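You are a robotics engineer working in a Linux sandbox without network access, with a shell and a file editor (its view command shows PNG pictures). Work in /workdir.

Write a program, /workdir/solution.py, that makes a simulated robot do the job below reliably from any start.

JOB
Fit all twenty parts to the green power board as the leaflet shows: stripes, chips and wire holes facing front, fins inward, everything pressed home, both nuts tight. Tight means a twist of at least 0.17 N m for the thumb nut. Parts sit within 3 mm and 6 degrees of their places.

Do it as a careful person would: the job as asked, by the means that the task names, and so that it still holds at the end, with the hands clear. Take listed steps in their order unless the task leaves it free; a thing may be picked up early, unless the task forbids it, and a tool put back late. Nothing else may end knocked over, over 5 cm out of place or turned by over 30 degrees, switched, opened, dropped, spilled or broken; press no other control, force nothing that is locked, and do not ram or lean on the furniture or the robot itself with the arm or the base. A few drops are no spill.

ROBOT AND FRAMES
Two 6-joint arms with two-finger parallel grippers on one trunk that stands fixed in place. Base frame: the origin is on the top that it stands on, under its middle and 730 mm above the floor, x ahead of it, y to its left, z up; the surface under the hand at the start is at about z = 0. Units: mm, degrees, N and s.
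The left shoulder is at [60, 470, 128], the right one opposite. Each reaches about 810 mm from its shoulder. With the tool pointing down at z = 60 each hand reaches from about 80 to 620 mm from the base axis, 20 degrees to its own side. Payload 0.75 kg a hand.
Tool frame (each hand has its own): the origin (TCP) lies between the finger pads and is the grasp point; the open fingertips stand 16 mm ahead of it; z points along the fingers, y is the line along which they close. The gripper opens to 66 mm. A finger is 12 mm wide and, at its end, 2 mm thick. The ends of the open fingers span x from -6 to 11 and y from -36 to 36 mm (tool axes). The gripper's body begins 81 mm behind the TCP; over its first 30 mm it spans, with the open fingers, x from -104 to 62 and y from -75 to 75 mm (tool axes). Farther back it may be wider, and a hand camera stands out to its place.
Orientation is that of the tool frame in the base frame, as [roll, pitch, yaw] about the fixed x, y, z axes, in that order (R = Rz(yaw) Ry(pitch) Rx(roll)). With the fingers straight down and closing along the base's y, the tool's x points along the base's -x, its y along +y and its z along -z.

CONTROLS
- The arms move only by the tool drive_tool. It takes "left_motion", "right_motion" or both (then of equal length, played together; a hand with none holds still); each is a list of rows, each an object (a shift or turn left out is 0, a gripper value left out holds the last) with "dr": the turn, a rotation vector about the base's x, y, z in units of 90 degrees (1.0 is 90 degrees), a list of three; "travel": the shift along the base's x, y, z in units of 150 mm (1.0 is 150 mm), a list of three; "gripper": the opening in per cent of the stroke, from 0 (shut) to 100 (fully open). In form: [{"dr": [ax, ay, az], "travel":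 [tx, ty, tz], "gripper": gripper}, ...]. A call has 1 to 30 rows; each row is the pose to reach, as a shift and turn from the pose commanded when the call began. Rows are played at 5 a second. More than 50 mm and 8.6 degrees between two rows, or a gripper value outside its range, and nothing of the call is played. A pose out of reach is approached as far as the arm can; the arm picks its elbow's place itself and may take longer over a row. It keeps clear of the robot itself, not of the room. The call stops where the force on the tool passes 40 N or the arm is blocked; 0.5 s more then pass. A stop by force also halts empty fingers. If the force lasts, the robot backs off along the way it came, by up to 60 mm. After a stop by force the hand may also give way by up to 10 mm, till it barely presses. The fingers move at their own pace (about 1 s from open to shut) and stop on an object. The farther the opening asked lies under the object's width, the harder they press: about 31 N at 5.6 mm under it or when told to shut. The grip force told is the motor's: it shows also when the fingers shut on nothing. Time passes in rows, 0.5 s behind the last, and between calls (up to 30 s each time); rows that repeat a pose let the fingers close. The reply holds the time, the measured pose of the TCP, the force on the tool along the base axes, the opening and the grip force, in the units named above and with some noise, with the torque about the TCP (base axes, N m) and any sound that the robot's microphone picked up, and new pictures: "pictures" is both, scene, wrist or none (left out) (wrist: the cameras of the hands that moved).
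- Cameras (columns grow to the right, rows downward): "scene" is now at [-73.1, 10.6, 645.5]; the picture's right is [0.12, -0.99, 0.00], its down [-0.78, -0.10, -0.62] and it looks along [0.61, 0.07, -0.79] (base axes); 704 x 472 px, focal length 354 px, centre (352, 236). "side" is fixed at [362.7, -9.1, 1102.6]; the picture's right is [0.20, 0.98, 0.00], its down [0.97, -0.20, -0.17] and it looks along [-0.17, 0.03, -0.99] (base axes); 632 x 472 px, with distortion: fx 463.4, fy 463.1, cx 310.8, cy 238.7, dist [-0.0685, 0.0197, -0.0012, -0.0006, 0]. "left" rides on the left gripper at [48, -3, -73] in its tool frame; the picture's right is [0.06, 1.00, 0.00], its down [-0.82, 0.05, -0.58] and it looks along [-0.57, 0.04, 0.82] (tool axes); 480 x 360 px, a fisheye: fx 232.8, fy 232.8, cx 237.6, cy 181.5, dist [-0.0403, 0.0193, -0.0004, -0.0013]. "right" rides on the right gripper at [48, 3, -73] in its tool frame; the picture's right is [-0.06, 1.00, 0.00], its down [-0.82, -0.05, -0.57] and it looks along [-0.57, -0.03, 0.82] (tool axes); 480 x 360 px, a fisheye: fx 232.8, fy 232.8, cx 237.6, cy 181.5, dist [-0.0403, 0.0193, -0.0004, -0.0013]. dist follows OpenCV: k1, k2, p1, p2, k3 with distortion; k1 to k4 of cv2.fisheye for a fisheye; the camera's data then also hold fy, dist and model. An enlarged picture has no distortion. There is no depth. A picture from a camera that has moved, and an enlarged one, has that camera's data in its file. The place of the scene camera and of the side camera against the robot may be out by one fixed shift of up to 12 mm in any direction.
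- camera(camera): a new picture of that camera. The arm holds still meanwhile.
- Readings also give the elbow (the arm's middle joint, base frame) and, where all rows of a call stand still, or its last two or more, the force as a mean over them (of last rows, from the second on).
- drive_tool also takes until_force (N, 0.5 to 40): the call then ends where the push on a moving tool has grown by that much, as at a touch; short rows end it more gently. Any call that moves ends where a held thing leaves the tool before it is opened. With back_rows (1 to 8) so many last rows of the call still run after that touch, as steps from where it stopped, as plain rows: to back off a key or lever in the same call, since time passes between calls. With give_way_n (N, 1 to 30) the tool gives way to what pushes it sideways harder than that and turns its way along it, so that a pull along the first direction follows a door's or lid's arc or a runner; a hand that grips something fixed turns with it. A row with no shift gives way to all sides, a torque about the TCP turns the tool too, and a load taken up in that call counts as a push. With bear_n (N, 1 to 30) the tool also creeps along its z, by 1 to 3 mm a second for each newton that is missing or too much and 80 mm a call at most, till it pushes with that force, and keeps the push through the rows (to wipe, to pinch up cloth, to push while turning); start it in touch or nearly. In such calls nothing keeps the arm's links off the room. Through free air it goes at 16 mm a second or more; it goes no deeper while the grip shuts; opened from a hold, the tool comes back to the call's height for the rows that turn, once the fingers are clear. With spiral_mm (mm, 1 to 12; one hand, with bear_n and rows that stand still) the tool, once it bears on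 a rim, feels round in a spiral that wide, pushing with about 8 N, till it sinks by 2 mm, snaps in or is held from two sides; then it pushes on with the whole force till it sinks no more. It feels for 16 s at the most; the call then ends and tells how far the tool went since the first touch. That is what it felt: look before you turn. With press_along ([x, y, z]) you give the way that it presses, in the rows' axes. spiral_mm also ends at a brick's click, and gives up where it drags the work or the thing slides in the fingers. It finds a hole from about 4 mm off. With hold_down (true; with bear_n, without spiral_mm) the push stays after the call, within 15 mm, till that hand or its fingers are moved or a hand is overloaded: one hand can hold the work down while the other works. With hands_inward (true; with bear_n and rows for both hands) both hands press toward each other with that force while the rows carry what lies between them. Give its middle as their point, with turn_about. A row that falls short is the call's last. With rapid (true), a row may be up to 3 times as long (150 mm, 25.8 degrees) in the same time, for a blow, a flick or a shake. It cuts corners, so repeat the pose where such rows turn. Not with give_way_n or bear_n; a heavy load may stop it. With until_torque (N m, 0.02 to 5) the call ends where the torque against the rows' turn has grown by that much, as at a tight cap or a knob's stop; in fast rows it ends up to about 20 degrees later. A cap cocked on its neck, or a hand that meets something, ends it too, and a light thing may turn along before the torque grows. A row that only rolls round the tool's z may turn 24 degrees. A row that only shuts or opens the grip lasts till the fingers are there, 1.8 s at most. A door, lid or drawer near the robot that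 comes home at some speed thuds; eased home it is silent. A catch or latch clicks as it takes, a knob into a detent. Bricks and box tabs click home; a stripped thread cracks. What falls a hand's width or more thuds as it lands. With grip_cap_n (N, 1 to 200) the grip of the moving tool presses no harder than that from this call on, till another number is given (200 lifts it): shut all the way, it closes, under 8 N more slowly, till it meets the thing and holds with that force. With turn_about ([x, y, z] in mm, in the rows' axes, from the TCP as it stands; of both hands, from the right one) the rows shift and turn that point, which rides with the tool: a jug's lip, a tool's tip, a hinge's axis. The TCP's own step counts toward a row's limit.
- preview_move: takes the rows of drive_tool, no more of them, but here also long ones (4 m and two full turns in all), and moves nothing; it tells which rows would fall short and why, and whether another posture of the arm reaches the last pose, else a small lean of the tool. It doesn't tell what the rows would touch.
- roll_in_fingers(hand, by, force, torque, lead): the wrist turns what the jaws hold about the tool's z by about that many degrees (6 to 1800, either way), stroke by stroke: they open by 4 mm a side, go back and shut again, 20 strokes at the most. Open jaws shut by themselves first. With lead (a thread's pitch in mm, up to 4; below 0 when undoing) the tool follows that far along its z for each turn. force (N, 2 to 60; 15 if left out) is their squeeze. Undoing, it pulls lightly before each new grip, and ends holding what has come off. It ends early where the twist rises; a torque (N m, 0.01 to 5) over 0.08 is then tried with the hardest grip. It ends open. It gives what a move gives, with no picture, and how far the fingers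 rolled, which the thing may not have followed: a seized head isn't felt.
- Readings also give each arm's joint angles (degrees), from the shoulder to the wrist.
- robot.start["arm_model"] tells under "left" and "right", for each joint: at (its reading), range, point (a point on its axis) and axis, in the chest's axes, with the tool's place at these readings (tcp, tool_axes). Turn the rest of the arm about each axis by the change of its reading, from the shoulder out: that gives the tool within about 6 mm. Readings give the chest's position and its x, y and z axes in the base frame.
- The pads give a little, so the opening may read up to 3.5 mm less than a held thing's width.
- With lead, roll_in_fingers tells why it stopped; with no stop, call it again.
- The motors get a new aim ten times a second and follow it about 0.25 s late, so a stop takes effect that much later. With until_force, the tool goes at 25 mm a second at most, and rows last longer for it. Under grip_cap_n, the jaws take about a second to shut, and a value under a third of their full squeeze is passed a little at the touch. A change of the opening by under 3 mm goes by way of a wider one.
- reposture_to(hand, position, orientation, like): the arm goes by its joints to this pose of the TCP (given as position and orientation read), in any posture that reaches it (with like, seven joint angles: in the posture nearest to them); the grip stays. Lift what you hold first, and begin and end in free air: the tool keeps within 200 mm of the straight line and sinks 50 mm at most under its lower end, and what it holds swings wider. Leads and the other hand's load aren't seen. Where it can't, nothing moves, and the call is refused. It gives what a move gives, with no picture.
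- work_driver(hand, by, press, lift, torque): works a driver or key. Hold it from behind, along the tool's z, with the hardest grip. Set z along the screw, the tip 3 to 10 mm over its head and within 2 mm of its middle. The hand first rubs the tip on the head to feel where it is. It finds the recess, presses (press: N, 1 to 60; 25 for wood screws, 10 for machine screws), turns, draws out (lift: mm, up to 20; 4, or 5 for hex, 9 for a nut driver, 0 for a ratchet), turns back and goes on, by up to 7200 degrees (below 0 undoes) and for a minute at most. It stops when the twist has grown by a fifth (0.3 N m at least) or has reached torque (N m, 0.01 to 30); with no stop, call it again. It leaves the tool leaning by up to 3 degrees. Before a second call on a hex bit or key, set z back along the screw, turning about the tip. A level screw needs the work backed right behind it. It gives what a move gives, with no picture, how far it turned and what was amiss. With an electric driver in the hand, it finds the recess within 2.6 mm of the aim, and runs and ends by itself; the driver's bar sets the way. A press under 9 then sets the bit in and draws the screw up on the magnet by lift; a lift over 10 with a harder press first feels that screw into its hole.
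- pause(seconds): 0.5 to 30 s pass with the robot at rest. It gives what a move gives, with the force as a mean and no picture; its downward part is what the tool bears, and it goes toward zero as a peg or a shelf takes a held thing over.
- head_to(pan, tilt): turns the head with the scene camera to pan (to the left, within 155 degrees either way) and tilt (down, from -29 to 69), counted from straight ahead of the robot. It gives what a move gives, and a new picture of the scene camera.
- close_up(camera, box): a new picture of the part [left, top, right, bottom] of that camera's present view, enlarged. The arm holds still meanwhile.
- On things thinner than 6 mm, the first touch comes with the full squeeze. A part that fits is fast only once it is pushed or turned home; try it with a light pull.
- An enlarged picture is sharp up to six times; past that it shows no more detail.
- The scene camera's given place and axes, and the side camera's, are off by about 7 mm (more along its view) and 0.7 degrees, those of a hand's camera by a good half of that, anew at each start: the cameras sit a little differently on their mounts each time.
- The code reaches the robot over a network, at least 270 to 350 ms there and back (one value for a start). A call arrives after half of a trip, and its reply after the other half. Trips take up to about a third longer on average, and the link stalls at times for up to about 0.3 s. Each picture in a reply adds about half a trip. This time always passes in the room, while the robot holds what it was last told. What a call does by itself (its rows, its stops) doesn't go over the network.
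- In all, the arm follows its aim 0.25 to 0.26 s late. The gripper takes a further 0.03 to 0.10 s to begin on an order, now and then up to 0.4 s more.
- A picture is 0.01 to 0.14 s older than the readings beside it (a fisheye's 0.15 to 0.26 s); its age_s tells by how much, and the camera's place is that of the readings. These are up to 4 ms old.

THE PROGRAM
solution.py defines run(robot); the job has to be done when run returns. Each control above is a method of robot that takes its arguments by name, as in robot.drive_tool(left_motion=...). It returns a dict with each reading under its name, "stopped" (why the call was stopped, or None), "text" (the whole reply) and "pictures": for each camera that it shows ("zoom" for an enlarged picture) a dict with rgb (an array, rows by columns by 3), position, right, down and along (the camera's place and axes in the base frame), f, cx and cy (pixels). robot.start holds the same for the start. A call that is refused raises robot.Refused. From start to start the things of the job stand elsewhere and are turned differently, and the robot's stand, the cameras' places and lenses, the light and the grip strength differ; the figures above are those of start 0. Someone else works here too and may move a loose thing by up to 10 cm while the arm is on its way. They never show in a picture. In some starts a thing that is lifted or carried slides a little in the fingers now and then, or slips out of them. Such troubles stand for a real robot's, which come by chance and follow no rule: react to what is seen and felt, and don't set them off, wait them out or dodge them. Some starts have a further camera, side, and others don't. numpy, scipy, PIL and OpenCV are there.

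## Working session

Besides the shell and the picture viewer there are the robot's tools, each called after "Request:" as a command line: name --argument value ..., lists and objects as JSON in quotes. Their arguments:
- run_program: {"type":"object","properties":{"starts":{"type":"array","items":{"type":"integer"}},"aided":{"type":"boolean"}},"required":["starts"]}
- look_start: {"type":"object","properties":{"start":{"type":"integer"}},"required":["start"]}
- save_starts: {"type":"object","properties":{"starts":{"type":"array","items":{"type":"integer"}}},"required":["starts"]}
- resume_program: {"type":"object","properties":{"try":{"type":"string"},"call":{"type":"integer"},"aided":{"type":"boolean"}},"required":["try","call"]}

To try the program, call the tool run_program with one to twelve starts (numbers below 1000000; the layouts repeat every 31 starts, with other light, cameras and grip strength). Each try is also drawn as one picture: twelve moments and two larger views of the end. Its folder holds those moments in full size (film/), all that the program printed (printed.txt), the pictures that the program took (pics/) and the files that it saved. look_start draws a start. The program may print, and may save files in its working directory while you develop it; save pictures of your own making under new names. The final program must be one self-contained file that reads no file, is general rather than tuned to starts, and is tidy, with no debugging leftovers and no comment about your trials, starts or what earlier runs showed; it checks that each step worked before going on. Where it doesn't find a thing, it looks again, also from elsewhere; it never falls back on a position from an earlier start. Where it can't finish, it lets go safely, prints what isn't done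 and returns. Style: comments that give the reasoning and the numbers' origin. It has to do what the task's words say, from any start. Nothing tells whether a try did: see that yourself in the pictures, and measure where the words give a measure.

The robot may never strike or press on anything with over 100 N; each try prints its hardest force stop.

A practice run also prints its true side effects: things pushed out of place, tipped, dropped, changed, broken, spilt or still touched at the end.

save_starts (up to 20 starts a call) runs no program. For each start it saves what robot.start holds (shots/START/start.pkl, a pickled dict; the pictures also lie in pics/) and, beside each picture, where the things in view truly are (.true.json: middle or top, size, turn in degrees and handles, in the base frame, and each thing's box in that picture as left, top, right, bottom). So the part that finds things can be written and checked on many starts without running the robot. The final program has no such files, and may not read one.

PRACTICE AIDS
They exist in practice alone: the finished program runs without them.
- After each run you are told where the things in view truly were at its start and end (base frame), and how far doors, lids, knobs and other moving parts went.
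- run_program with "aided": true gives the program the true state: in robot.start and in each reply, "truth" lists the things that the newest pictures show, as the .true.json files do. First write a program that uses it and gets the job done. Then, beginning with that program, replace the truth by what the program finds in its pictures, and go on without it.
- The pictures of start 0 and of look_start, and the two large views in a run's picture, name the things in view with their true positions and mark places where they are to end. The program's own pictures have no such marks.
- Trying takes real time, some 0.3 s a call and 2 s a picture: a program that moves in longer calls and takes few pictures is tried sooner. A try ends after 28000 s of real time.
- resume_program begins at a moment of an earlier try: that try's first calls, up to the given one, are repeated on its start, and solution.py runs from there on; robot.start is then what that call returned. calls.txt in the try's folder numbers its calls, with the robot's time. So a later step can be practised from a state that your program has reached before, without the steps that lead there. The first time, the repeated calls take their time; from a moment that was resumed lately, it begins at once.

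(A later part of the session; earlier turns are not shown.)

```bash
cd /workdir; cat src/g_plan.py
```

```text
# ------------------------------------------------------------------------------------------------
# Choosing grips. A route is a list of grips: the first picks the part up and the last fits it.
# Usually they are one. A part that lies on its side is turned upright by handing it over, and if
# only one hand reaches both the part and its place, by handing it back.
# Costs are weighed so that a millimetre of missing room counts 2 and ten degrees of lean count 1.
# ------------------------------------------------------------------------------------------------

CLEAR = 108.0              # height at which things cross the table; the highest part ends at 90
MEETING = (200, 0, 220)    # where the hands meet: over the bare table in front of the board
LEANS = (0, 8, -8, 15, -15, 22, -22, 30, -30, 38, -38, 45, -45)

# `pose` is the tool's in the part's frame; `twin` is the turn of the part that the grip takes for upright.
Grip = collections.namedtuple('Grip', 'cost arm pose width opening twin', defaults=[np.eye(4)])


def cheapest(grips):
    return sorted((grip for grip in grips if grip.cost < np.inf), key=lambda grip: grip.cost)


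def opened(width, play=14):
    return round(min(width + play, FULL_OPENING))


def embraces(part, grip, width):
    """Whether the fingertips are the first of the hand to meet the part, and meet it where it is that wide."""
    things, span = [(part.shape, np.eye(4))], 2000.0
    for side in (-1, 1):
        origin = apply(grip @ TIPS, (0, 1000 * side, 0))
        rays = apply(grip @ TIPS, [(0, 0, -back) for back in (0, 3, 6, 12)]) - origin
        span = span - cast(things, origin, rays / norm(rays, axis=1)[:, None])[0]
    return span.max() > 0.85 * width - 0.5 and gap(apply(grip, hand_skin(round(width + 2))), things) > 0


def strain(arm, tool, opening, things):
    """The cost of having the hand at a pose among the things."""
    q = arm.aim(tool)
    if q is None or arm.aim(raised(tool, 25)) is None or abs(q[5]) > 168 or abs(q[3]) > 110:
        return np.inf
    points = apply(tool, hand_skin(opening))
    room, body = gap(points, things), points[hand_skin(opening)[:, 2] < -60, 2].min()
    # A straight elbow or wrist makes the hand hard to steer; a low body may meet what has no model.
    return np.inf if room <= 0 else (2 * max(0, 5 - room) + 0.2 * max(0, 50 - q[2]) + 0.8 * max(0, 44 - q[2])
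                                     + 0.3 * max(0, 30 - q[4]) + 0.02 * max(0, abs(q[5]) - 90) + 0.2 * max(0, 55 - body))


def fitting_grips(part, arms, bench):
    grips = []
    for (rank, (width, frame)), half in itertools.product(enumerate(part.pinches), (0, 180)):
        # A nut has to turn about the wrist's axis. Other parts are tipped a little by a leaning hand's push.
        for lean in (0,) if part.stop else LEANS:
            grip = grip_at(frame @ pose(yaw=half), lean)
            for arm in arms if embraces(part, grip, width) else ():
                cost = strain(arm, bench.place(part) @ grip, opened(width, 8), bench.on('board', part))
                grips.append(Grip(cost + 1.5 * rank + 0.07 * abs(lean), arm, grip, width, opened(width)))
    # A packed part is kept the way round that it came, if that can be done.
    extra = [0] + [8 * (part.state == 'packed')] * len(part.twins)
    return cheapest(g._replace(cost=g.cost + cost, pose=twin @ g.pose, twin=twin)
                    for g in cheapest(grips) for twin, cost in zip(part.twins, extra))


def holding_grips(part, arms):
    """Grips from all sides. Where there is room the tips go past the middle, which holds round things better."""
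    grips = []
    for (width, frame), half, lean in itertools.product(part.holds, (0, 180), range(0, 360, 15)):
        for depth, cost in ((2, 0), (0, 1), (-4, 4)):
            grip = grip_at(frame @ pose(yaw=half), lean) @ pose(z=depth)
            if embraces(part, grip, width):
                cost += 0.08 * norm(frame[:3, 3] - part.shape.middle)
                grips += [Grip(cost, arm, grip, width, opened(width)) for arm in arms]
    return grips


def pick_pose(part, grip):
    """The tool's pose for picking. Fingers that are nearly level are kept so, and over the ground, or one would miss a flat part."""
    tips = part.T @ grip.pose @ TIPS
    if abs(tips[2, 1]) < 0.15:
        tips[:3, :3] = Rotation.align_vectors([tips[:3, 1] * (1, 1, 0)], [tips[:3, 1]])[0].as_matrix() @ tips[:3, :3]
    short = apply(part.T, part.shape.points)[:, 2].min() + 0.5 - (tips[2, 3] - 5 * abs(tips[2, 0]))
    return raised(tips, np.clip(short, 0, 3)) @ inv(TIPS)


def as_pick(grip, part, things):
    """The grip, with the cost of picking the part up with it added."""
    tool = pick_pose(part, grip)
    tilt, askew = slant(tool[:3, 2], (0, 0, -1)), abs(90 - slant(tool[:3, 1], (0, 0, 1)))
    if tilt > 50 or gap(apply(tool, hand_skin(round(grip.width + 2))), things) <= 0:          # nothing else may be pinched
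        return grip._replace(cost=np.inf)
    cost, opening = min((strain(grip.arm, tool, opened(grip.width, play), things) + extra, opened(grip.width, play))
                        for play, extra in ((14, 0), (8, 3)))
    repeats = sum(norm(T[:3, 3] - tool[:3, 3]) < 12 and angle_between(T, tool) < 20 for T in part.tried)
    return grip._replace(cost=grip.cost + cost + 0.03 * tilt + 0.05 * askew + 3 * repeats, opening=opening)


def crowding(a, b):
    """The cost of two hands' holding a part together, while either of them opens."""
    room = 30.0
    for one, other, opening in ((a, b, round(a.width)), (a, b, a.opening), (b, a, b.opening)):
        shut = round(other.width)
        room = min(room, gap(apply(one.pose, hand_skin(opening)), [(hand(shut), other.pose)]),
                   gap(apply(other.pose, hand_skin(shut)), [(hand(opening), one.pose)]))
        if room < 3:
            return np.inf
    return max(0, 9 - room)


def facing(grips, others):
    """For each grip and each of the others, the other's cost and that of not coming from the opposite side."""
    ways, other_ways = (np.reshape([g.pose[:3, 2] for g in group], (-1, 3)) for group in (grips, others))
    angles = np.degrees(np.arccos(np.clip(ways @ other_ways.T, -1, 1)))
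    two_hands = np.outer([g.arm.sense for g in grips], [g.arm.sense for g in others]) < 0
    return np.where(two_hands & (angles > 84), 0.04 * (180 - angles) + [g.cost for g in others], np.inf)


def partners(grip, others, outlook=0.0):
    """Up to three grips of the other hand to take the part from this one, with the cost of that added.

    `outlook` is the least that each of them will cost afterwards.
    """
    costs = facing([grip], others)[0]
    tried = (others[k]._replace(cost=costs[k] + crowding(grip, others[k]))
             for k in np.argsort(costs + outlook)[:40] if (costs + outlook)[k] < np.inf)
    return cheapest(itertools.islice((g for g in tried if g.cost < np.inf), 3))


def routes(part, arms, bench):
    """The routes for a part, about the cheapest first. One that ends with None only takes it to the bare table."""
    things, ends = bench.everything(part), fitting_grips(part, arms, bench)
    direct = cheapest(as_pick(grip, part, things) for grip in ends)
    yield from ([grip] for grip in direct if grip.cost < 12)
    holds = holding_grips(part, arms)
    picks = cheapest(as_pick(grip, part, things) for grip in holds)
    starts = [[start for start in picks if start.arm is arm][:60] for arm in arms]

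    def cost(route):          # a hand-over counts 5; a part that is laid down is no nearer to its place
        return sum(grip.cost + 5 if grip else 45 for grip in route) - 5

    found = [[grip] for grip in direct if grip.cost >= 12]
    found += [[start, end] for own in starts for start in own for end in partners(start, ends)[:1]]
    yield from sorted((route for route in found if cost(route) < 20), key=cost)[:30]
    found, outlook = [route for route in found if cost(route) >= 20], facing(holds, ends).min(1, initial=np.inf)
    for start in (start for own in starts for start in own[:30:2]):
        found += [[start, hold, end] for hold in partners(start, holds, outlook) for end in partners(hold, ends)[:1]]
        found += [[start, None]]
    yield from sorted(found, key=cost)[:100]


def meeting(part, hands):
    """A pose of the part at which two hands, given as (arm, tool's pose in the part's frame), both reach it well."""
    across = sum(arm.sense * grip[:3, 2] for arm, grip in hands)
    level = step(np.r_[0, 0, 0, Rotation.align_vectors([[0, 1, 0]], [across])[0].as_rotvec(degrees=True)])
    best, least = None, np.inf
    for spin, yaw in itertools.product(range(0, 360, 15), (0, -20, 20)):
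        T, cost = pose(*MEETING, yaw, spin) @ level @ pose(*-part.shape.middle), 0.0
        for (arm, grip), back in itertools.product(hands, (0, 80)):
            tool = T @ grip @ pose(z=-back)
            q = arm.aim(tool)
            if q is None or max(abs(q[3]), abs(q[5])) > 160 or apply(tool, hand_skin(40))[:, 2].min() < CLEAR:
                cost = np.inf
                break
            cost += 0.02 * abs(q[3]) + 0.01 * abs(q[5]) + 0.3 * max(0, 35 - q[4]) + 0.3 * max(0, q[4] - 110)
        if cost < least:
            best, least = T, cost
    return best
```

```bash
cd /workdir; cat src/h_job.py
```

```text
# ------------------------------------------------------------------------------------------------
# The hands' work
# ------------------------------------------------------------------------------------------------

ROLL = 150.0               # how far the wrist rolls either way in a stroke; its stops lie at 175
SEATED = 3.2               # a part that is home is seen at most this high; on its pins it stands 6 mm higher
TIGHT = 0.24               # N m beyond the wrist's friction: 0.17 is asked for, and the fingers slip from about 0.3


class Hands:
    """Getting about, and measuring parts with the hands' cameras."""

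    def __init__(self, robot):
        self.link = Link(robot)
        self.arms = {side: Arm(self.link, side) for side in ('left', 'right')}
        self.bench = Bench(self.link)

    def dump(self):  #DBG
        return dict(arms={s: {k: v for k, v in a.__dict__.items() if k not in ('link', 'held')} for s, a in self.arms.items()}, held={s: a.held and ([p.shape for p in self.bench.parts].index(a.held[0]), a.held[1]) for s, a in self.arms.items()}, parts=[(p.T, p.state, p.tried, p.strayed) for p in self.bench.parts], bench={k: getattr(self.bench, k) for k in ('T', 'head', 'eye')}, views=[dbg_pack(v) for v in self.bench.first_views] if DBG.views else [], n=DBG.n)  #DBG

    def lowest(self, arm, tool):
        return min(apply(T, shape.points)[:, 2].min() if k else (T @ TIPS)[2, 3] - 4
                   for k, (shape, T) in enumerate(arm.carried(tool)))

    def rise(self, arm):
        """Gets the hand into free air."""
        if arm.meets:
            arm.meets = False
            if not arm.held:
                arm.move(arm.tool() @ pose(z=-70), pace=15, free=False)
            arm.swing(arm.ready)
        tool = arm.tool()
        short = CLEAR - self.lowest(arm, tool)
        if short > 8:
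            arm.move(arm.within_reach(raised(tool, short + 4)), pace=25)

    def travel(self, arm, T, opening=None):
        """Up, across and down to T."""
        self.rise(arm)
        short = CLEAR - self.lowest(arm, T)
        if short > 8:
            arm.move(arm.within_reach(raised(T, short)), opening)
            arm.move(arm.within_reach(T), pace=25)
        else:
            arm.move(arm.within_reach(T), opening)

    def park(self, arm):
        """Up and outward, where the arm hides neither the board nor a mat from the head."""
        if not arm.parked:
            self.rise(arm)
            arm.move(pose(350, -500 * arm.sense, 280) @ DOWN, opening=40)
            arm.parked = True

    def call_up(self, arm):
        """Clears the way for an arm. The first time, it looks at the board and at its mat from high up."""
        for other in self.arms.values():
            if other is not arm:
                self.park(other)
        if len(arm.fixes) < 2:
            self.rise(arm)
            for support, aside in (('board', pose(-40, -60 * arm.sense)), (arm.side, pose())):
                T = self.bench.T[support] @ aside
                for shift in ((-40, 0, 160), (-70, 20, 190)):
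                    arm.move(pose(*(T[:3, 3] + shift)) @ DOWN, opening=FULL_OPENING)
                    if arm.take_bearings(self.bench.on(support), T):
                        break
                else:
                    raise Trouble('no bearings')

    def bearings(self, arm, support, near, but=None):
        view = arm.take_bearings(self.bench.on(support, but), pose(*near[:2, 3], self.bench.T[support][2, 3]))
        if not view:
            raise Trouble('no bearings')
        return view

    def measure_part(self, arm, part, others, T, pivot, doubt, view=None):
        """Fits a part, thought to be at T, in the given picture of the hand's camera or in a close one."""
        tool = arm.tool()
        view = view or arm.view(apply(inv(tool), corners(part.shape, T, 4)))
        fit = Fit([view], [(part.shape, T)], others + arm.carried(tool)[:1], pivot, doubt)
        dbg_fit('part', fit, view)  #DBG
        return fit

    def measure_hold(self, arm, part, others, doubt):
        """Finds how the part sits in the fingers. It may have slid, or pivoted between them."""
        tool = arm.tool()
        T = tool @ arm.held[1]
        view = arm.view(apply(inv(tool), corners(part.shape, T, 6)))
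        arm.check_hold()
        best = None
        for doubt in (doubt, [2.5, 1, 5, 2, 6, 2], [3, 1, 8, 2, 16, 2], [5, 2, 6, 8, 10, 8]):
            fit = self.measure_part(arm, part, others, T, tool @ TIPS, doubt, view)
            if not best or fit.quality > best.quality + 0.06:          # more freedom alone gains a little
                best = fit
            if best.quality > 0.7:
                break
        if best.quality < 0.52:
            raise Trouble('it is not seen in the fingers')
        arm.held = (part.shape, inv(tool) @ best.move @ T)
        note('  hold', unstep(inv(TIPS) @ arm.held[1] @ part.planned @ TIPS))  #DBG
        return view

    def seat(self, arm, part, height):
        """How far the part stands off its place, as a step; None if it isn't seen there.

        Its holes leave it little play but in height: it is about that high, or stands on its pins.
        """
        place = self.bench.place(part)
        view, others = self.bearings(arm, 'board', place, part), self.bench.on('board', part)
        if norm(view.T[:3, 3] - place[:3, 3]) > 170:
            view = arm.view(apply(inv(arm.tool()), corners(part.shape, place, 10)))
        fits = [(self.measure_part(arm, part, others, raised(place, h), place, [0.5, 0.5, 2, 2, 2, 2], view), h)
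                for h in (height, height + 5)]
        fit, height = fits[int(fits[1][0].quality > fits[0][0].quality + 0.1)]
        note('  SITS' if arm.held else 'RESULT', part.name, 'q%.2f' % fit.quality, fit.step + (0, 0, height, 0, 0, 0))  #DBG
        return fit.step + (0, 0, height, 0, 0, 0) if fit.quality > 0.55 else None

    def sits(self, arm, part, height=0.0):
        off = self.seat(arm, part, height)
        return off is not None and norm(off[:2]) < 2 and off[2] < height + SEATED and norm(off[3:]) < 5


Finding = collections.namedtuple('Finding', 'T quality merit sure')


class Searching(Hands):
    """Finding a part that has fallen or been moved."""

    def candidates(self, view, part, spot, ways):
        """Poses that the part may have near a spot, fitted to the view; the likeliest first."""
        known, ground = self.bench.everything(part) + view.cover, self.bench.ground(spot)
        poses = [T for T in self.bench.usual(part) if norm(T[:2, 3] - spot[:2]) < 25 + part.shape.radius]
        # It may also lie on top of other parts.
        for height in (ground, spot[2]) if spot[2] > ground + 12 else (ground,):
            poses += guesses(view, part.shape, ways, spot, height, known)
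        return sorted((self.tested(view, part, T, [2, 2, 2, 7, 7, 7]) for T in poses), key=lambda found: -found.merit)

    def tested(self, view, part, T, doubt):
        """Fits the part near T and judges the fit. Edges alone are misled by stripes, colours alone by a shadow."""
        shape, known = part.shape, self.bench.everything(part) + view.cover
        fit = Fit([view], [(shape, T)], known, pose(*apply(T, shape.middle)), doubt)
        area, gain = explained(view, shape, fit.move @ T, known)
        dbg_fit('tested', fit, view, np.r_[area, gain]) if DBG.all else 0  #DBG
        body = apply(fit.move @ T, shape.points[shape.points[:, 2] >= 0])          # its pins may stand in holes
        sunk = max(self.bench.sunk(body), -gap(body, known))
        merit = fit.quality ** 2 * area * max(gain + 0.15, 0.02) / (1 + (max(sunk - 3, 0) / 6) ** 2)
        sure = fit.count > 35 and gain > -0.02 and fit.quality + 2 * min(gain, 0.07) > 0.72
        sure |= fit.count > 400 and fit.quality > 0.85                      # grey fins look much like the table
        return Finding(fit.move @ T, fit.quality, merit, sure and sunk < 9)

    def best_double(self, view, part, T):
        """Which of a pose and its doubles the edges, the pins and the colours speak for: index and finding."""
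        known, poses = self.bench.everything(part) + view.cover, [T @ turn for turn in (np.eye(4), *part.doubles)]
        found = [self.tested(view, part, T, [1, 1, 1.5, 2, 2, 2]) for T in poses]
        left = [k for k, f in enumerate(found) if f.quality > max(other.quality for other in found) - 0.12]
        credit = np.array([60 * found[k].quality + 10 * pins_seen(view, part.shape, found[k].T, known) for k in left])
        note('  doubles', np.round([f.quality for f in found], 2), left)  #DBG
        best = left[likeliest(view, part.shape, [poses[k] for k in left], known, credit)]
        return best, found[best]

    def settle(self, part, view, close, poses, ways):
        """What a first view, the poses that it suggests and a close view make of the part.

        The two cameras may disagree by a centimetre, but hardly in their turn.
        """
        middle = apply(poses[0], part.shape.middle)
        found = [self.tested(close, part, T, [5, 5, 3, 5, 5, 5]) for T in poses[:3]]
        found = sorted(found + self.candidates(close, part, middle * (1, 1, 0), ways), key=lambda f: -f.merit)[:4]
        found = [max(f, self.tested(close, part, f.T, [2, 2, 2, 7, 7, 7]), key=lambda f: f.merit) for f in found]
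        T = max(found, key=lambda f: f.merit + self.tested(view, part, f.T, [5, 5, 3, 2, 2, 2]).merit).T
        return self.best_double(close, part, T)[1]

    def hover(self, point, height, yaw=0):
        """Brings the nearer hand over a point, and lets it take bearings if a support is in view."""
        arm = min(self.arms.values(), key=lambda arm: arm.outward(pose(*point))[1])
        self.call_up(arm)
        self.travel(arm, pose(*point[:2], height, yaw) @ DOWN, FULL_OPENING)
        with contextlib.suppress(Trouble):
            self.bearings(arm, self.bench.nearest(point + (60, 0, 0)), pose(*point))
        return arm

    def examine(self, part, view, spot, ways):
        """Tells whether the part lies at a spot of a view. A hand's camera has to bear it out from above."""
        found = self.candidates(view, part, spot, ways)
        dbg_fit('guess', Fit([view], [(part.shape, found[0].T)], [], found[0].T, [0.1] * 6), view, [found[0].quality])  #DBG
        if max(f.quality for f in found) < 0.4:
            return False
        poses, middle = [f.T for f in found], part.shape.middle
        for yaw in (0, 50, -50):
            arm = self.hover(apply(poses[0], middle), CLEAR + 22, yaw)
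            close = arm.view(apply(inv(arm.tool()), corners(part.shape, poses[0], part.shape.radius)))
            T, quality, _, sure = self.settle(part, view, close, poses, ways)
            dbg_fit('found', Fit([close], [(part.shape, T)], [], T, [0.1] * 6), close, np.r_[quality, _, sure, apply(T, middle), T[2, :3]])  #DBG
            # Far from where it was looked for, the picture may have cut it off.
            if sure and norm(apply(T, middle) - apply(poses[0], middle)) < 0.5 * part.shape.radius or quality < 0.45:
                break
            poses = [T]
        if not sure:
            return False
        part.T, part.state = raised(T, np.clip(self.bench.sunk(apply(T, part.shape.points)), 0, 6)), 'stray'
        for state, usual, rise in zip(('packed', 'set'), self.bench.usual(part), (0, part.stop)):
            # Its pins or its thread hold it if it stands this near; all turns of a nut are alike.
            offs = [unstep(inv(usual) @ T @ twin) for twin in part.twins]
            if any(norm(off[:2]) < 2.5 and off[2] < rise + SEATED and norm(off[3:5]) < 5 and abs(off[5]) < 16 for off in offs):
                part.T, part.state = raised(usual, max(0, offs[0][2]) if rise else 0), state
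        part.strayed |= part.state == 'stray'
        note('FOUND', part.name, part.state, unstep(part.T))  #DBG
        return True

    def locate(self, part):
        """Looks with the head, and then with the hands behind whatever may hide the part from it."""
        bench, ways = self.bench, ways_to_lie(part.shape)
        for arm in self.arms.values():
            self.park(arm)
        for side in self.arms:
            for reach, turn in ((50, 20), (125, 48)):          # a mat is a loose thing too
                with contextlib.suppress(Trouble):
                    bench.find_mat(side, bench.T[side], reach, turn)
                    break
        spots_seen = [apply(T, part.shape.middle) for T in bench.usual(part)
                      if self.tested(bench.view(corners(part.shape, T, 20)), part, T, [1, 1, 2, 2, 2, 2]).sure]
        spots_seen += bench.sightings(part)[:5]
        note('SPOTS', np.array(spots_seen).round().tolist())  #DBG
        views = [bench.view(spot + (20 + 1.5 * part.shape.radius) * np.vstack([np.eye(3), -np.eye(3)])) for spot in spots_seen]
        if any(self.examine(part, view, spot, ways) for view, spot in zip(views, spots_seen)):
            return
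        stations = [bench.T['board'][:3, 3] + (x, y, 0) for x in (-190, -50, 80) for y in (-230, -80, 80, 230)]
        stations += [bench.T[side][:3, 3] + (x, 0, 0) for side in self.arms for x in (-110, 50)]
        for point in sorted(stations, key=lambda point: norm(point[:2] - part.T[:2, 3])):
            arm = self.hover(point, 200)
            view = arm.view()
            near = [spot for _, spot in spots(view, part.shape, bench.everything(part) + view.cover, count=3)
                    if norm(spot[:2] - point[:2]) < 160 and spot[2] < CLEAR]
            views = [arm.view(apply(inv(arm.tool()), corners(part.shape, pose(*spot), 20))) for spot in near]
            if any(self.examine(part, view, spot, ways) for view, spot in zip(views, near)):
                return
        raise Trouble('it is nowhere to be seen')


class Fetching(Searching):
    """Getting a part into a grip that suits its place."""

    def choose_route(self, part):
        for route in routes(part, self.arms.values(), self.bench):
            if any(b and meeting(part, [(a.arm, a.pose), (b.arm, b.pose)]) is None for a, b in zip(route, route[1:])):
                continue
            if route[0].arm.clears_itself(pick_pose(part, route[0])):
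                twin = (route[-1] or route[0]).twin
                part.T = part.T @ twin
                note('GRIP', part.name, [g and (g.arm.side, round(float(g.cost), 1), g.width, unstep(inv(twin) @ g.pose @ TIPS @ inv(DOWN)).round().astype(int).tolist()) for g in route])  #DBG
                return [grip and grip._replace(pose=inv(twin) @ grip.pose) for grip in route]
        raise Trouble('no grip reaches it')

    def sight(self, arm, part):
        """Looks at the part that is to be picked. In its mat it can only be shifted and turned a little."""
        if part.state == 'packed':
            view = self.bearings(arm, part.side, part.T)
            fit = self.measure_part(arm, part, self.bench.on(part.side, part), part.T, part.T, [1.5, 1.5, 0.3, 0.2, 0.2, 2], view)
        else:
< truncated lines 260-326 >
        cover, middle = taker.carried(taker.tool()), pose(*apply(T, part.shape.middle))
        for doubt in (doubt, 2.3 * doubt):
            view = taker.view(apply(inv(taker.tool()), corners(part.shape, T, 5 + 3 * doubt)))
            rough = Fit([view], giver.carried(T @ inv(giver.held[1])), cover, middle, [doubt] * 3 + [1.3 + doubt / 4] * 3)
            others, offered = giver.carried(rough.move @ T @ inv(giver.held[1]))
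            fit = Fit([view], [offered], [others] + cover, rough.move @ middle, [1.2, 1.2, 1.2, 1.5, 1.5, 1.5])
            dbg_fit('meet', rough, view, np.r_[fit.quality, fit.step])  #DBG
            if fit.quality > 0.6 and rough.quality > 0.35 or rough.quality > 0.6:
                return fit.move @ rough.move @ T
        raise Trouble('the other hand does not see it')

    def hand_over(self, part, giver, grip):
        taker, tips = grip.arm, TIPS[:3, 3]
        T = meeting(part, [(giver, inv(giver.held[1])), (taker, grip.pose)])
        if T is None:
            raise Trouble('the hands cannot meet')
        self.rise(giver)
        giver.meets = True
        giver.swing(T @ inv(giver.held[1]))
        self.measure_hold(giver, part, [], [1.5, 0.8, 3, 1.5, 3, 1.5])
        T = giver.tool() @ giver.held[1]
        over = -apply(inv(grip.pose @ TIPS), part.shape.points)[:, 2].min()
        taker.grip(grip.opening)
        taker.swing(T @ grip.pose @ pose(z=-over - 40))
        taker.meets = True
        # Neither arm has bearings in this posture, so the taker goes by what it sees of the part and the other's fingers.
        T = self.sight_offer(part, giver, taker, T, 8)
        for back, doubt in ((over + 8, 2.5), (7, 1.5)):
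            taker.home_in(T @ grip.pose @ pose(z=-back), tips, 3, 3, 2)
            T = self.sight_offer(part, giver, taker, T, doubt)
        taker.home_in(T @ grip.pose, tips, 1.5)
        giver.check_hold()
        self.shut_on(taker, part, T, grip)
        giver.held = None
        giver.grip(opened(giver.get('opening')))
        self.park(giver)
        self.measure_hold(taker, part, [], [2, 1, 2, 3, 3, 3])

    def fetch(self, part):
        """Gives the arm that then holds the part ready for fitting."""
        if part.state == 'stray': dbg_state('stray%d' % self.bench.parts.index(part), self)  #DBG
        route = self.choose_route(part)
        for grip in filter(None, reversed(route)):
            self.call_up(grip.arm)
        self.pick(part, route[0])
        if not route[-1]:
            raise Trouble('it has to be gripped anew')
        for held, grip in zip(route, route[1:]):
            self.hand_over(part, held.arm, grip)
        return route[-1].arm

    def lay_down(self, arm):
        """Puts what the hand holds on the bare table, if possible on a side that it rests on."""
        (shape, held), things = arm.held, self.bench.everything()
        spots = [pose(x, y, 0, yaw) for x, y in self.bench.bare() if y * arm.sense < 0 for yaw in range(0, 360, 30)]
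        ways = [way @ inv(held) for way, rests in ways_to_lie(shape) if rests and slant((way @ inv(held))[:3, 2], (0, 0, -1)) < 48]

        def cost(T):
            T = raised(T, 3 - self.lowest(arm, T))
            return (strain(arm, T, opened(arm.get('opening')), things) + 0.05 * slant(T[:3, 2], (0, 0, -1))
                    - 0.3 * gap(apply(T @ held, shape.points), things[:-1]))

        T = min((spot @ way for spot in spots for way in ways or [DOWN]), key=cost)
        self.travel(arm, raised(T, 12 - self.lowest(arm, T)))
        arm.move(raised(T, 1 - self.lowest(arm, T)), pace=5, free=False)
        arm.held = None
        arm.grip(opened(arm.get('opening')))


class Fitting(Fetching):
    """Putting a part into its place."""

    def sight_place(self, arm, part, doubt):
        self.bearings(arm, 'board', self.bench.place(part))
        return self.measure_hold(arm, part, self.bench.on('board'), doubt)

    def turn_round(self, arm, part, double):
        """Takes it that the held part is this double of what it seemed, and offers it to its place that way."""
        arm.held = (part.shape, arm.held[1] @ double)
        note('  TURNED ROUND')  #DBG
        if strain(arm, self.over_place(arm, part, 0), opened(arm.get('opening'), 8), self.bench.on('board')) == np.inf:
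            raise Trouble('it is held the wrong way round')
        self.travel(arm, self.over_place(arm, part, part.travel + 24))

    def over_place(self, arm, part, height):
        """The tool's pose that holds the part so high over its place."""
        return raised(self.bench.place(part), height) @ inv(arm.held[1])

    def height(self, arm, part):
        return (inv(self.bench.place(part)) @ arm.tool() @ arm.held[1])[2, 3]

    def sink(self, arm, part):
        """Lowers the part step by step till it is home or stands on something. Gives its height then."""
        height = self.height(arm, part)
        while True:
            goal = max(height - 7, part.stop - 1)
            arm.move(self.over_place(arm, part, goal), pace=5, free=False)
            before, height = height, self.height(arm, part)
            note('    sink', unstep(inv(self.bench.place(part)) @ arm.tool() @ arm.held[1]), arm.get('force'))  #DBG
            if height < part.stop + 1 or before - height < 2 or height - goal > 4:
                return height

    def snapped(self):
        """A part snaps as it goes home, and pops if it is pulled out again."""
        return self.link.heard.rfind('snap') > self.link.heard.rfind('pop')

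    def press_home(self, arm, part):
        """Presses a part that has found its holes. A clip takes 12 to 15 N, other parts next to nothing."""
        home = raised(arm.tool(), min(0, part.stop - self.height(arm, part)))
        for force in (12, 18, 25) if part.snaps else (6, 14):
            if not self.snapped():
                arm.press(home, force, arm.held[1][:3, 3])
                note('    pressed', force, self.height(arm, part), arm.get('mean force'), self.link.heard)  #DBG
            if self.snapped() or not part.snaps:
                arm.slacken()
                if self.snapped() or self.sits(arm, part, part.stop):
                    return True
        return False

    def insert(self, arm, part):
        self.link.heard = ''
        self.travel(arm, self.over_place(arm, part, part.travel + 24))
        upright = [turn for turn in part.doubles if turn[2, 2] > 0.99]
        if part.strayed and upright:
            view, tool = self.sight_place(arm, part, [1.5, 0.8, 3, 1.5, 3, 1.5]), arm.tool()
            poses = [tool @ arm.held[1] @ turn for turn in (np.eye(4), *upright)]
            if best := likeliest(view, part.shape, poses, self.bench.on('board') + view.cover):
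                self.turn_round(arm, part, upright[best - 1])
        for count, spiral in enumerate((3, 4, 5, 4)):
            # What tells the two ways round apart may be hidden, as the relay's pins are.
            if count == 2 and part.strayed and part.keyed:
                self.turn_round(arm, part, pose(yaw=180))
            self.sight_place(arm, part, [1.5, 0.8, 3, 1.5, 3, 1.5])
            arm.home_in(self.over_place(arm, part, part.travel + 8), arm.held[1][:3, 3], 2, 3)
            self.sight_place(arm, part, [0.7, 0.5, 1.5, 1, 1.5, 1])
            arm.home_in(self.over_place(arm, part, part.travel + 4), arm.held[1][:3, 3], 0.8, 3, 4)
            if self.sink(arm, part) > part.travel - 2.5 and not self.snapped():
                arm.drive([arm.command] * 3, bear_n=15 if part.snaps else 9, spiral_mm=spiral, press_along=[0, 0, -1])
                note('    SPIRAL', self.height(arm, part))  #DBG
                if not self.snapped() and part.stop + 4 < self.height(arm, part) < part.travel - 2:
                    self.sink(arm, part)
            if (self.snapped() or self.height(arm, part) < part.travel - 1.5) and self.press_home(arm, part):
                arm.held, part.T, part.state = None, raised(self.bench.place(part), part.stop), 'set'
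                return
            note('    RETRY')  #DBG
            arm.move(raised(arm.tool(), part.travel + 12 - self.height(arm, part)), pace=6, free=False)
        raise Trouble('it would not go in')

    def stroke(self, arm, friction):
        """Turns the gripped nut as far as the wrist goes. Tells whether it became tight."""
        start, twists = arm.tool()[:2, 3], [0.0]
        while arm.rolled() < ROLL - 8:
            if twists[-1] < 0.08 and not arm.roll(ROLL - arm.rolled(), until_torque=0.15)['stopped']:
                friction.append(float(arm.get('ft_torque')[2]))
                break
            # A stop may have other causes, so the twist is read while the nut is turned on slowly.
            arm.roll(6, pace=3)
            twists.append(arm.get('ft_torque')[2] - np.clip(np.median(friction or [0.08]), 0.03, 0.12))
            note('    twist %.2f' % twists[-1], np.round(friction, 2), arm.rolled(), arm.get('opening'), norm(arm.tool()[:2, 3] - start))  #DBG
            if min(twists[-2:]) > TIGHT - 0.04 and twists[-1] + twists[-2] > 2 * TIGHT:
                return True
            # Fingers that slip on the nut soon slide off it.
            if twists[-1] < max(twists) - 0.07 or norm(arm.tool()[:2, 3] - start) > 4:
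                break
        return False

    def screw(self, arm, part):
        """Runs the nut down with strokes of the wrist. The robot's own rolling wanders off so low a nut."""
        place, axis, friction = self.bench.place(part), (0, 0, TIPS[2, 3]), []
        height = part.T[2, 3] - place[2, 3]

        def around_nut():
            """The nut has to lie on the wrist's axis, which passes a little beside the fingertips' middle."""
            return pose(*apply(place, (0, 0, height + 6)), yaw_of(arm.tool() @ DOWN)) @ DOWN @ pose(z=-axis[2])

        for _ in range(18):
            if arm.get('opening') > 28:
                arm.home_in(around_nut(), axis, 1.2, 2, 4)
                arm.grip(0)
            if not 18 < arm.get('opening') < 26:
                raise Trouble('the fingers did not get the nut')
            if height > part.stop - 1.5:
                arm.press(arm.tool(), 3, axis)            # till the thread has caught, the nut only lies on its post
            else:
                arm.slacken()
            tight = self.stroke(arm, friction)
            arm.slacken(opening=36)
            if not tight:
                if norm(arm.miss(around_nut(), axis)[:2]) > 3:
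                    arm.home_in(around_nut(), axis, 2, 4)
                arm.roll(-ROLL - arm.rolled())
            off = self.seat(arm, part, height)
            if off is None or norm(off[:2]) > 2.5:
                raise Trouble('the nut is not on its post')
            height = off[2]
            note('    nut at %.2f' % height, tight)  #DBG
            if tight and height < 1.2:
                return
        raise Trouble('the nut would not screw down')

    def let_go(self, arm, part):
        if arm.get('gripper_force') > 5:
            arm.grip(arm.get('opening') + 9)
        over = self.bench.place(part)[2, 3] + part.top + 12 - (arm.tool() @ TIPS)[2, 3]
        arm.move(raised(arm.tool(), over), pace=10, free=False)
        if not self.sits(arm, part):
            raise Trouble('it does not sit right')


class Job(Fitting):
    def prepare(self):
        for attempt, tilt in enumerate((56, 50, 62)):
            try:
                for arm in self.arms.values():
                    self.park(arm)
                    arm.measure_mount()
                return self.bench.survey(tilt)
            except Trouble:
                if attempt == 2:
                    raise

    def holder(self):
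        return next((arm for arm in self.arms.values() if arm.held), None)

    def free_hands(self):
        """Lets go of everything, so that nothing falls, and lifts the hands clear."""
        for arm in sorted(self.arms.values(), key=lambda arm: bool(arm.held)):
            if arm.held:
                self.lay_down(arm)
            elif arm.get('gripper_force') > 5 and arm.get('opening') > 0.3:
                arm.slacken(opening=arm.get('opening') + 9)
            self.park(arm)

    def attempt(self, part):
        """Fits a part from whatever state it is in."""
        if part.state == 'lost':
            self.free_hands()
            self.locate(part)
        if part.state == 'set':
            arm = self.return_to(part)
        else:
            arm = self.fetch(part)
            self.insert(arm, part)
        if part.stop:
            self.screw(arm, part)
        self.let_go(arm, part)
        part.T, part.state = self.bench.place(part), 'fitted'

    def return_to(self, part):
        """Brings an open hand back over a part that is in its place already. Gives the arm."""
        grips = fitting_grips(part, self.arms.values(), self.bench)
        if not grips:
            raise Trouble('no grip reaches it')
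        arm, tool = grips[0].arm, part.T @ grips[0].pose
        self.call_up(arm)
        self.travel(arm, raised(tool, part.top + 12), max(grips[0].opening, 36))
        self.bearings(arm, 'board', part.T)
        return arm

    def complete(self, part):
        for attempt in range(12):
            try:
                return self.attempt(part)
            except Trouble as trouble:
                note('TROUBLE', part.name, trouble); print('TROUBLE', DBG.n, part.name, trouble)  #DBG
                part.state, reason = 'stray' if isinstance(trouble, Mistaken) else 'lost', trouble
                if 'bearings' in str(trouble):
                    for arm in self.arms.values():
                        arm.fixes = arm.fixes[:1]
        raise Trouble(f'{part.name}: {reason}')

    def inspect(self):
        """Looks over the board for parts that have left their places. What the head doubts, a hand looks at."""
        bench = self.bench
        for arm in self.arms.values():
            self.park(arm)
        view = bench.view(corners(bench.shapes['board'], bench.T['board'], 10))
        for part in bench.parts:
            if part.state == 'fitted':
                fit = Fit([view], [(part.shape, part.T)], bench.on('board', part), part.T, [0.7, 0.7, 1, 2, 2, 2])
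                if fit.quality < 0.62 or norm(fit.step[:3]) > 2.5:
                    dbg_fit('inspect', fit, view); note('DOUBTED', part.name)  #DBG
                    if not self.sits(self.hover(part.T[:3, 3], CLEAR + 22), part):
                        part.state = 'lost'

    def undone(self):
        return [part for part in self.bench.parts if part.state != 'fitted']

    def assemble(self):
        """Fits the parts in their order. One that has fallen may have knocked others out."""
        for _ in range(30):
            if not self.undone():
                return
            part = self.undone()[0]
            dbg_state('before%d' % self.bench.parts.index(part), self)  #DBG
            self.complete(part)
            if part.strayed or not self.undone():
                self.inspect()
```

```bash
cd /workdir; sed -n 255,330p src/h_job.py
```

```text
        """Looks at the part that is to be picked. In its mat it can only be shifted and turned a little."""
        if part.state == 'packed':
            view = self.bearings(arm, part.side, part.T)
            fit = self.measure_part(arm, part, self.bench.on(part.side, part), part.T, part.T, [1.5, 1.5, 0.3, 0.2, 0.2, 2], view)
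        else:
            with contextlib.suppress(Trouble):
                self.bearings(arm, self.bench.nearest(part.T[:3, 3]), part.T)
            middle = pose(*apply(part.T, part.shape.middle))
            for doubt in (2.5, 9, 16):        # away from the supports, the hand is less sure of where it is
                view = arm.view(apply(inv(arm.tool()), corners(part.shape, part.T, 2 * doubt)))
                fit = self.measure_part(arm, part, self.bench.everything(part), part.T, middle, [doubt] * 3 + [2] * 3, view)
                if fit.quality > 0.65:
                    break
        if fit.quality < 0.55:
            raise Trouble('it is not where it was')
        part.T = fit.move @ part.T
        return view

    def shut_on(self, arm, part, T, grip):
        """Grips the part that stands at T. The fingers draw it into line, but not along their faces."""
        arm.grip(0)
        note('  shut', unstep(inv(T @ grip.pose @ TIPS) @ arm.tool() @ TIPS), 'width', grip.width, arm.get('opening'))  #DBG
        if not max(0.3, grip.width - 6) < arm.get('opening') < grip.width + 3:
            arm.grip(grip.opening)
            raise Trouble('the fingers did not get it')
        off = unstep(inv(T @ grip.pose @ TIPS) @ arm.tool() @ TIPS) * (1, 0, 1, 0, 1, 0)
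        arm.held, part.state = (part.shape, inv(grip.pose @ TIPS @ step(off) @ inv(TIPS))), 'held'
        part.planned = grip.pose  #DBG

    def pick(self, part, grip):
        arm, tips, packed = grip.arm, TIPS[:3, 3], part.state == 'packed'
        tool = pick_pose(part, grip)
        part.tried.append(tool)
        # The hand comes down as steeply as it can with a finger on either side.
        up = (0, 0, 1) - tool[2, 1] * tool[:3, 1]
        up /= norm(up)
        over = ((apply(part.T, part.shape.points) - apply(tool, tips)) @ up).max()
        self.travel(arm, pose(*up * (over + 24)) @ tool, grip.opening)
        view = self.sight(arm, part)
        if not packed and part.doubles:
            other, found = self.best_double(view, part, part.T)
            if other:
                part.T = found.T
                raise Mistaken('it lies another way round')
        arm.home_in(pose(*up * 9) @ pick_pose(part, grip), tips, 3)
        self.sight(arm, part)
        goal = pick_pose(part, grip)
        if norm(arm.home_in(goal, tips, 1.3)) > 5:
            raise Trouble('the fingers did not get down to it')
        if not packed and apply(goal, tips)[2] < apply(part.T, part.shape.points)[:, 2].min() + 2.5:
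            arm.press(raised(goal, -2), 2, tips)          # only the touch tells the height well enough for a flat thing
        self.shut_on(arm, part, part.T, grip)
        gripped = arm.tool()
        if packed and part.binds:
            # A long slot grips what is drawn a little askew; rocking lets the mat fall free each time it passes square.
            arm.drive([raised(arm.command, 1.2 * k) @ pose(yaw=2.5 * np.sin(k * np.pi / 3)) for k in range(1, 19)])
        arm.move(raised(gripped, 25), pace=8, free=False)
        if packed and not self.mat_stayed(arm, part):
            arm.move(gripped, pace=8, free=False)
            arm.held = None
            arm.grip(grip.opening)
            raise Trouble('its mat came along')

    def mat_stayed(self, arm, part):
        """The mats are light: a part that binds in its hole takes its mat along."""
        view = arm.view()
        fit = Fit([view], self.bench.on(part.side), arm.carried(arm.tool()), pose(*part.T[:3, 3]), [1.5, 1.5, 2, 0.7, 0.7, 0.7])
        dbg_fit('stayed', fit, view)  #DBG
        return fit.quality > 0.5 and norm(fit.step[:3]) < 8 and norm(fit.step[3:]) < 3.5

    def sight_offer(self, part, giver, taker, T, doubt):
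        """Where the taker sees the offered part. The giver's fingers help to find it, but they bend."""
        cover, middle = taker.carried(taker.tool()), pose(*apply(T, part.shape.middle))
        for doubt in (doubt, 2.3 * doubt):
            view = taker.view(apply(inv(taker.tool()), corners(part.shape, T, 5 + 3 * doubt)))
            rough = Fit([view], giver.carried(T @ inv(giver.held[1])), cover, middle, [doubt] * 3 + [1.3 + doubt / 4] * 3)
```

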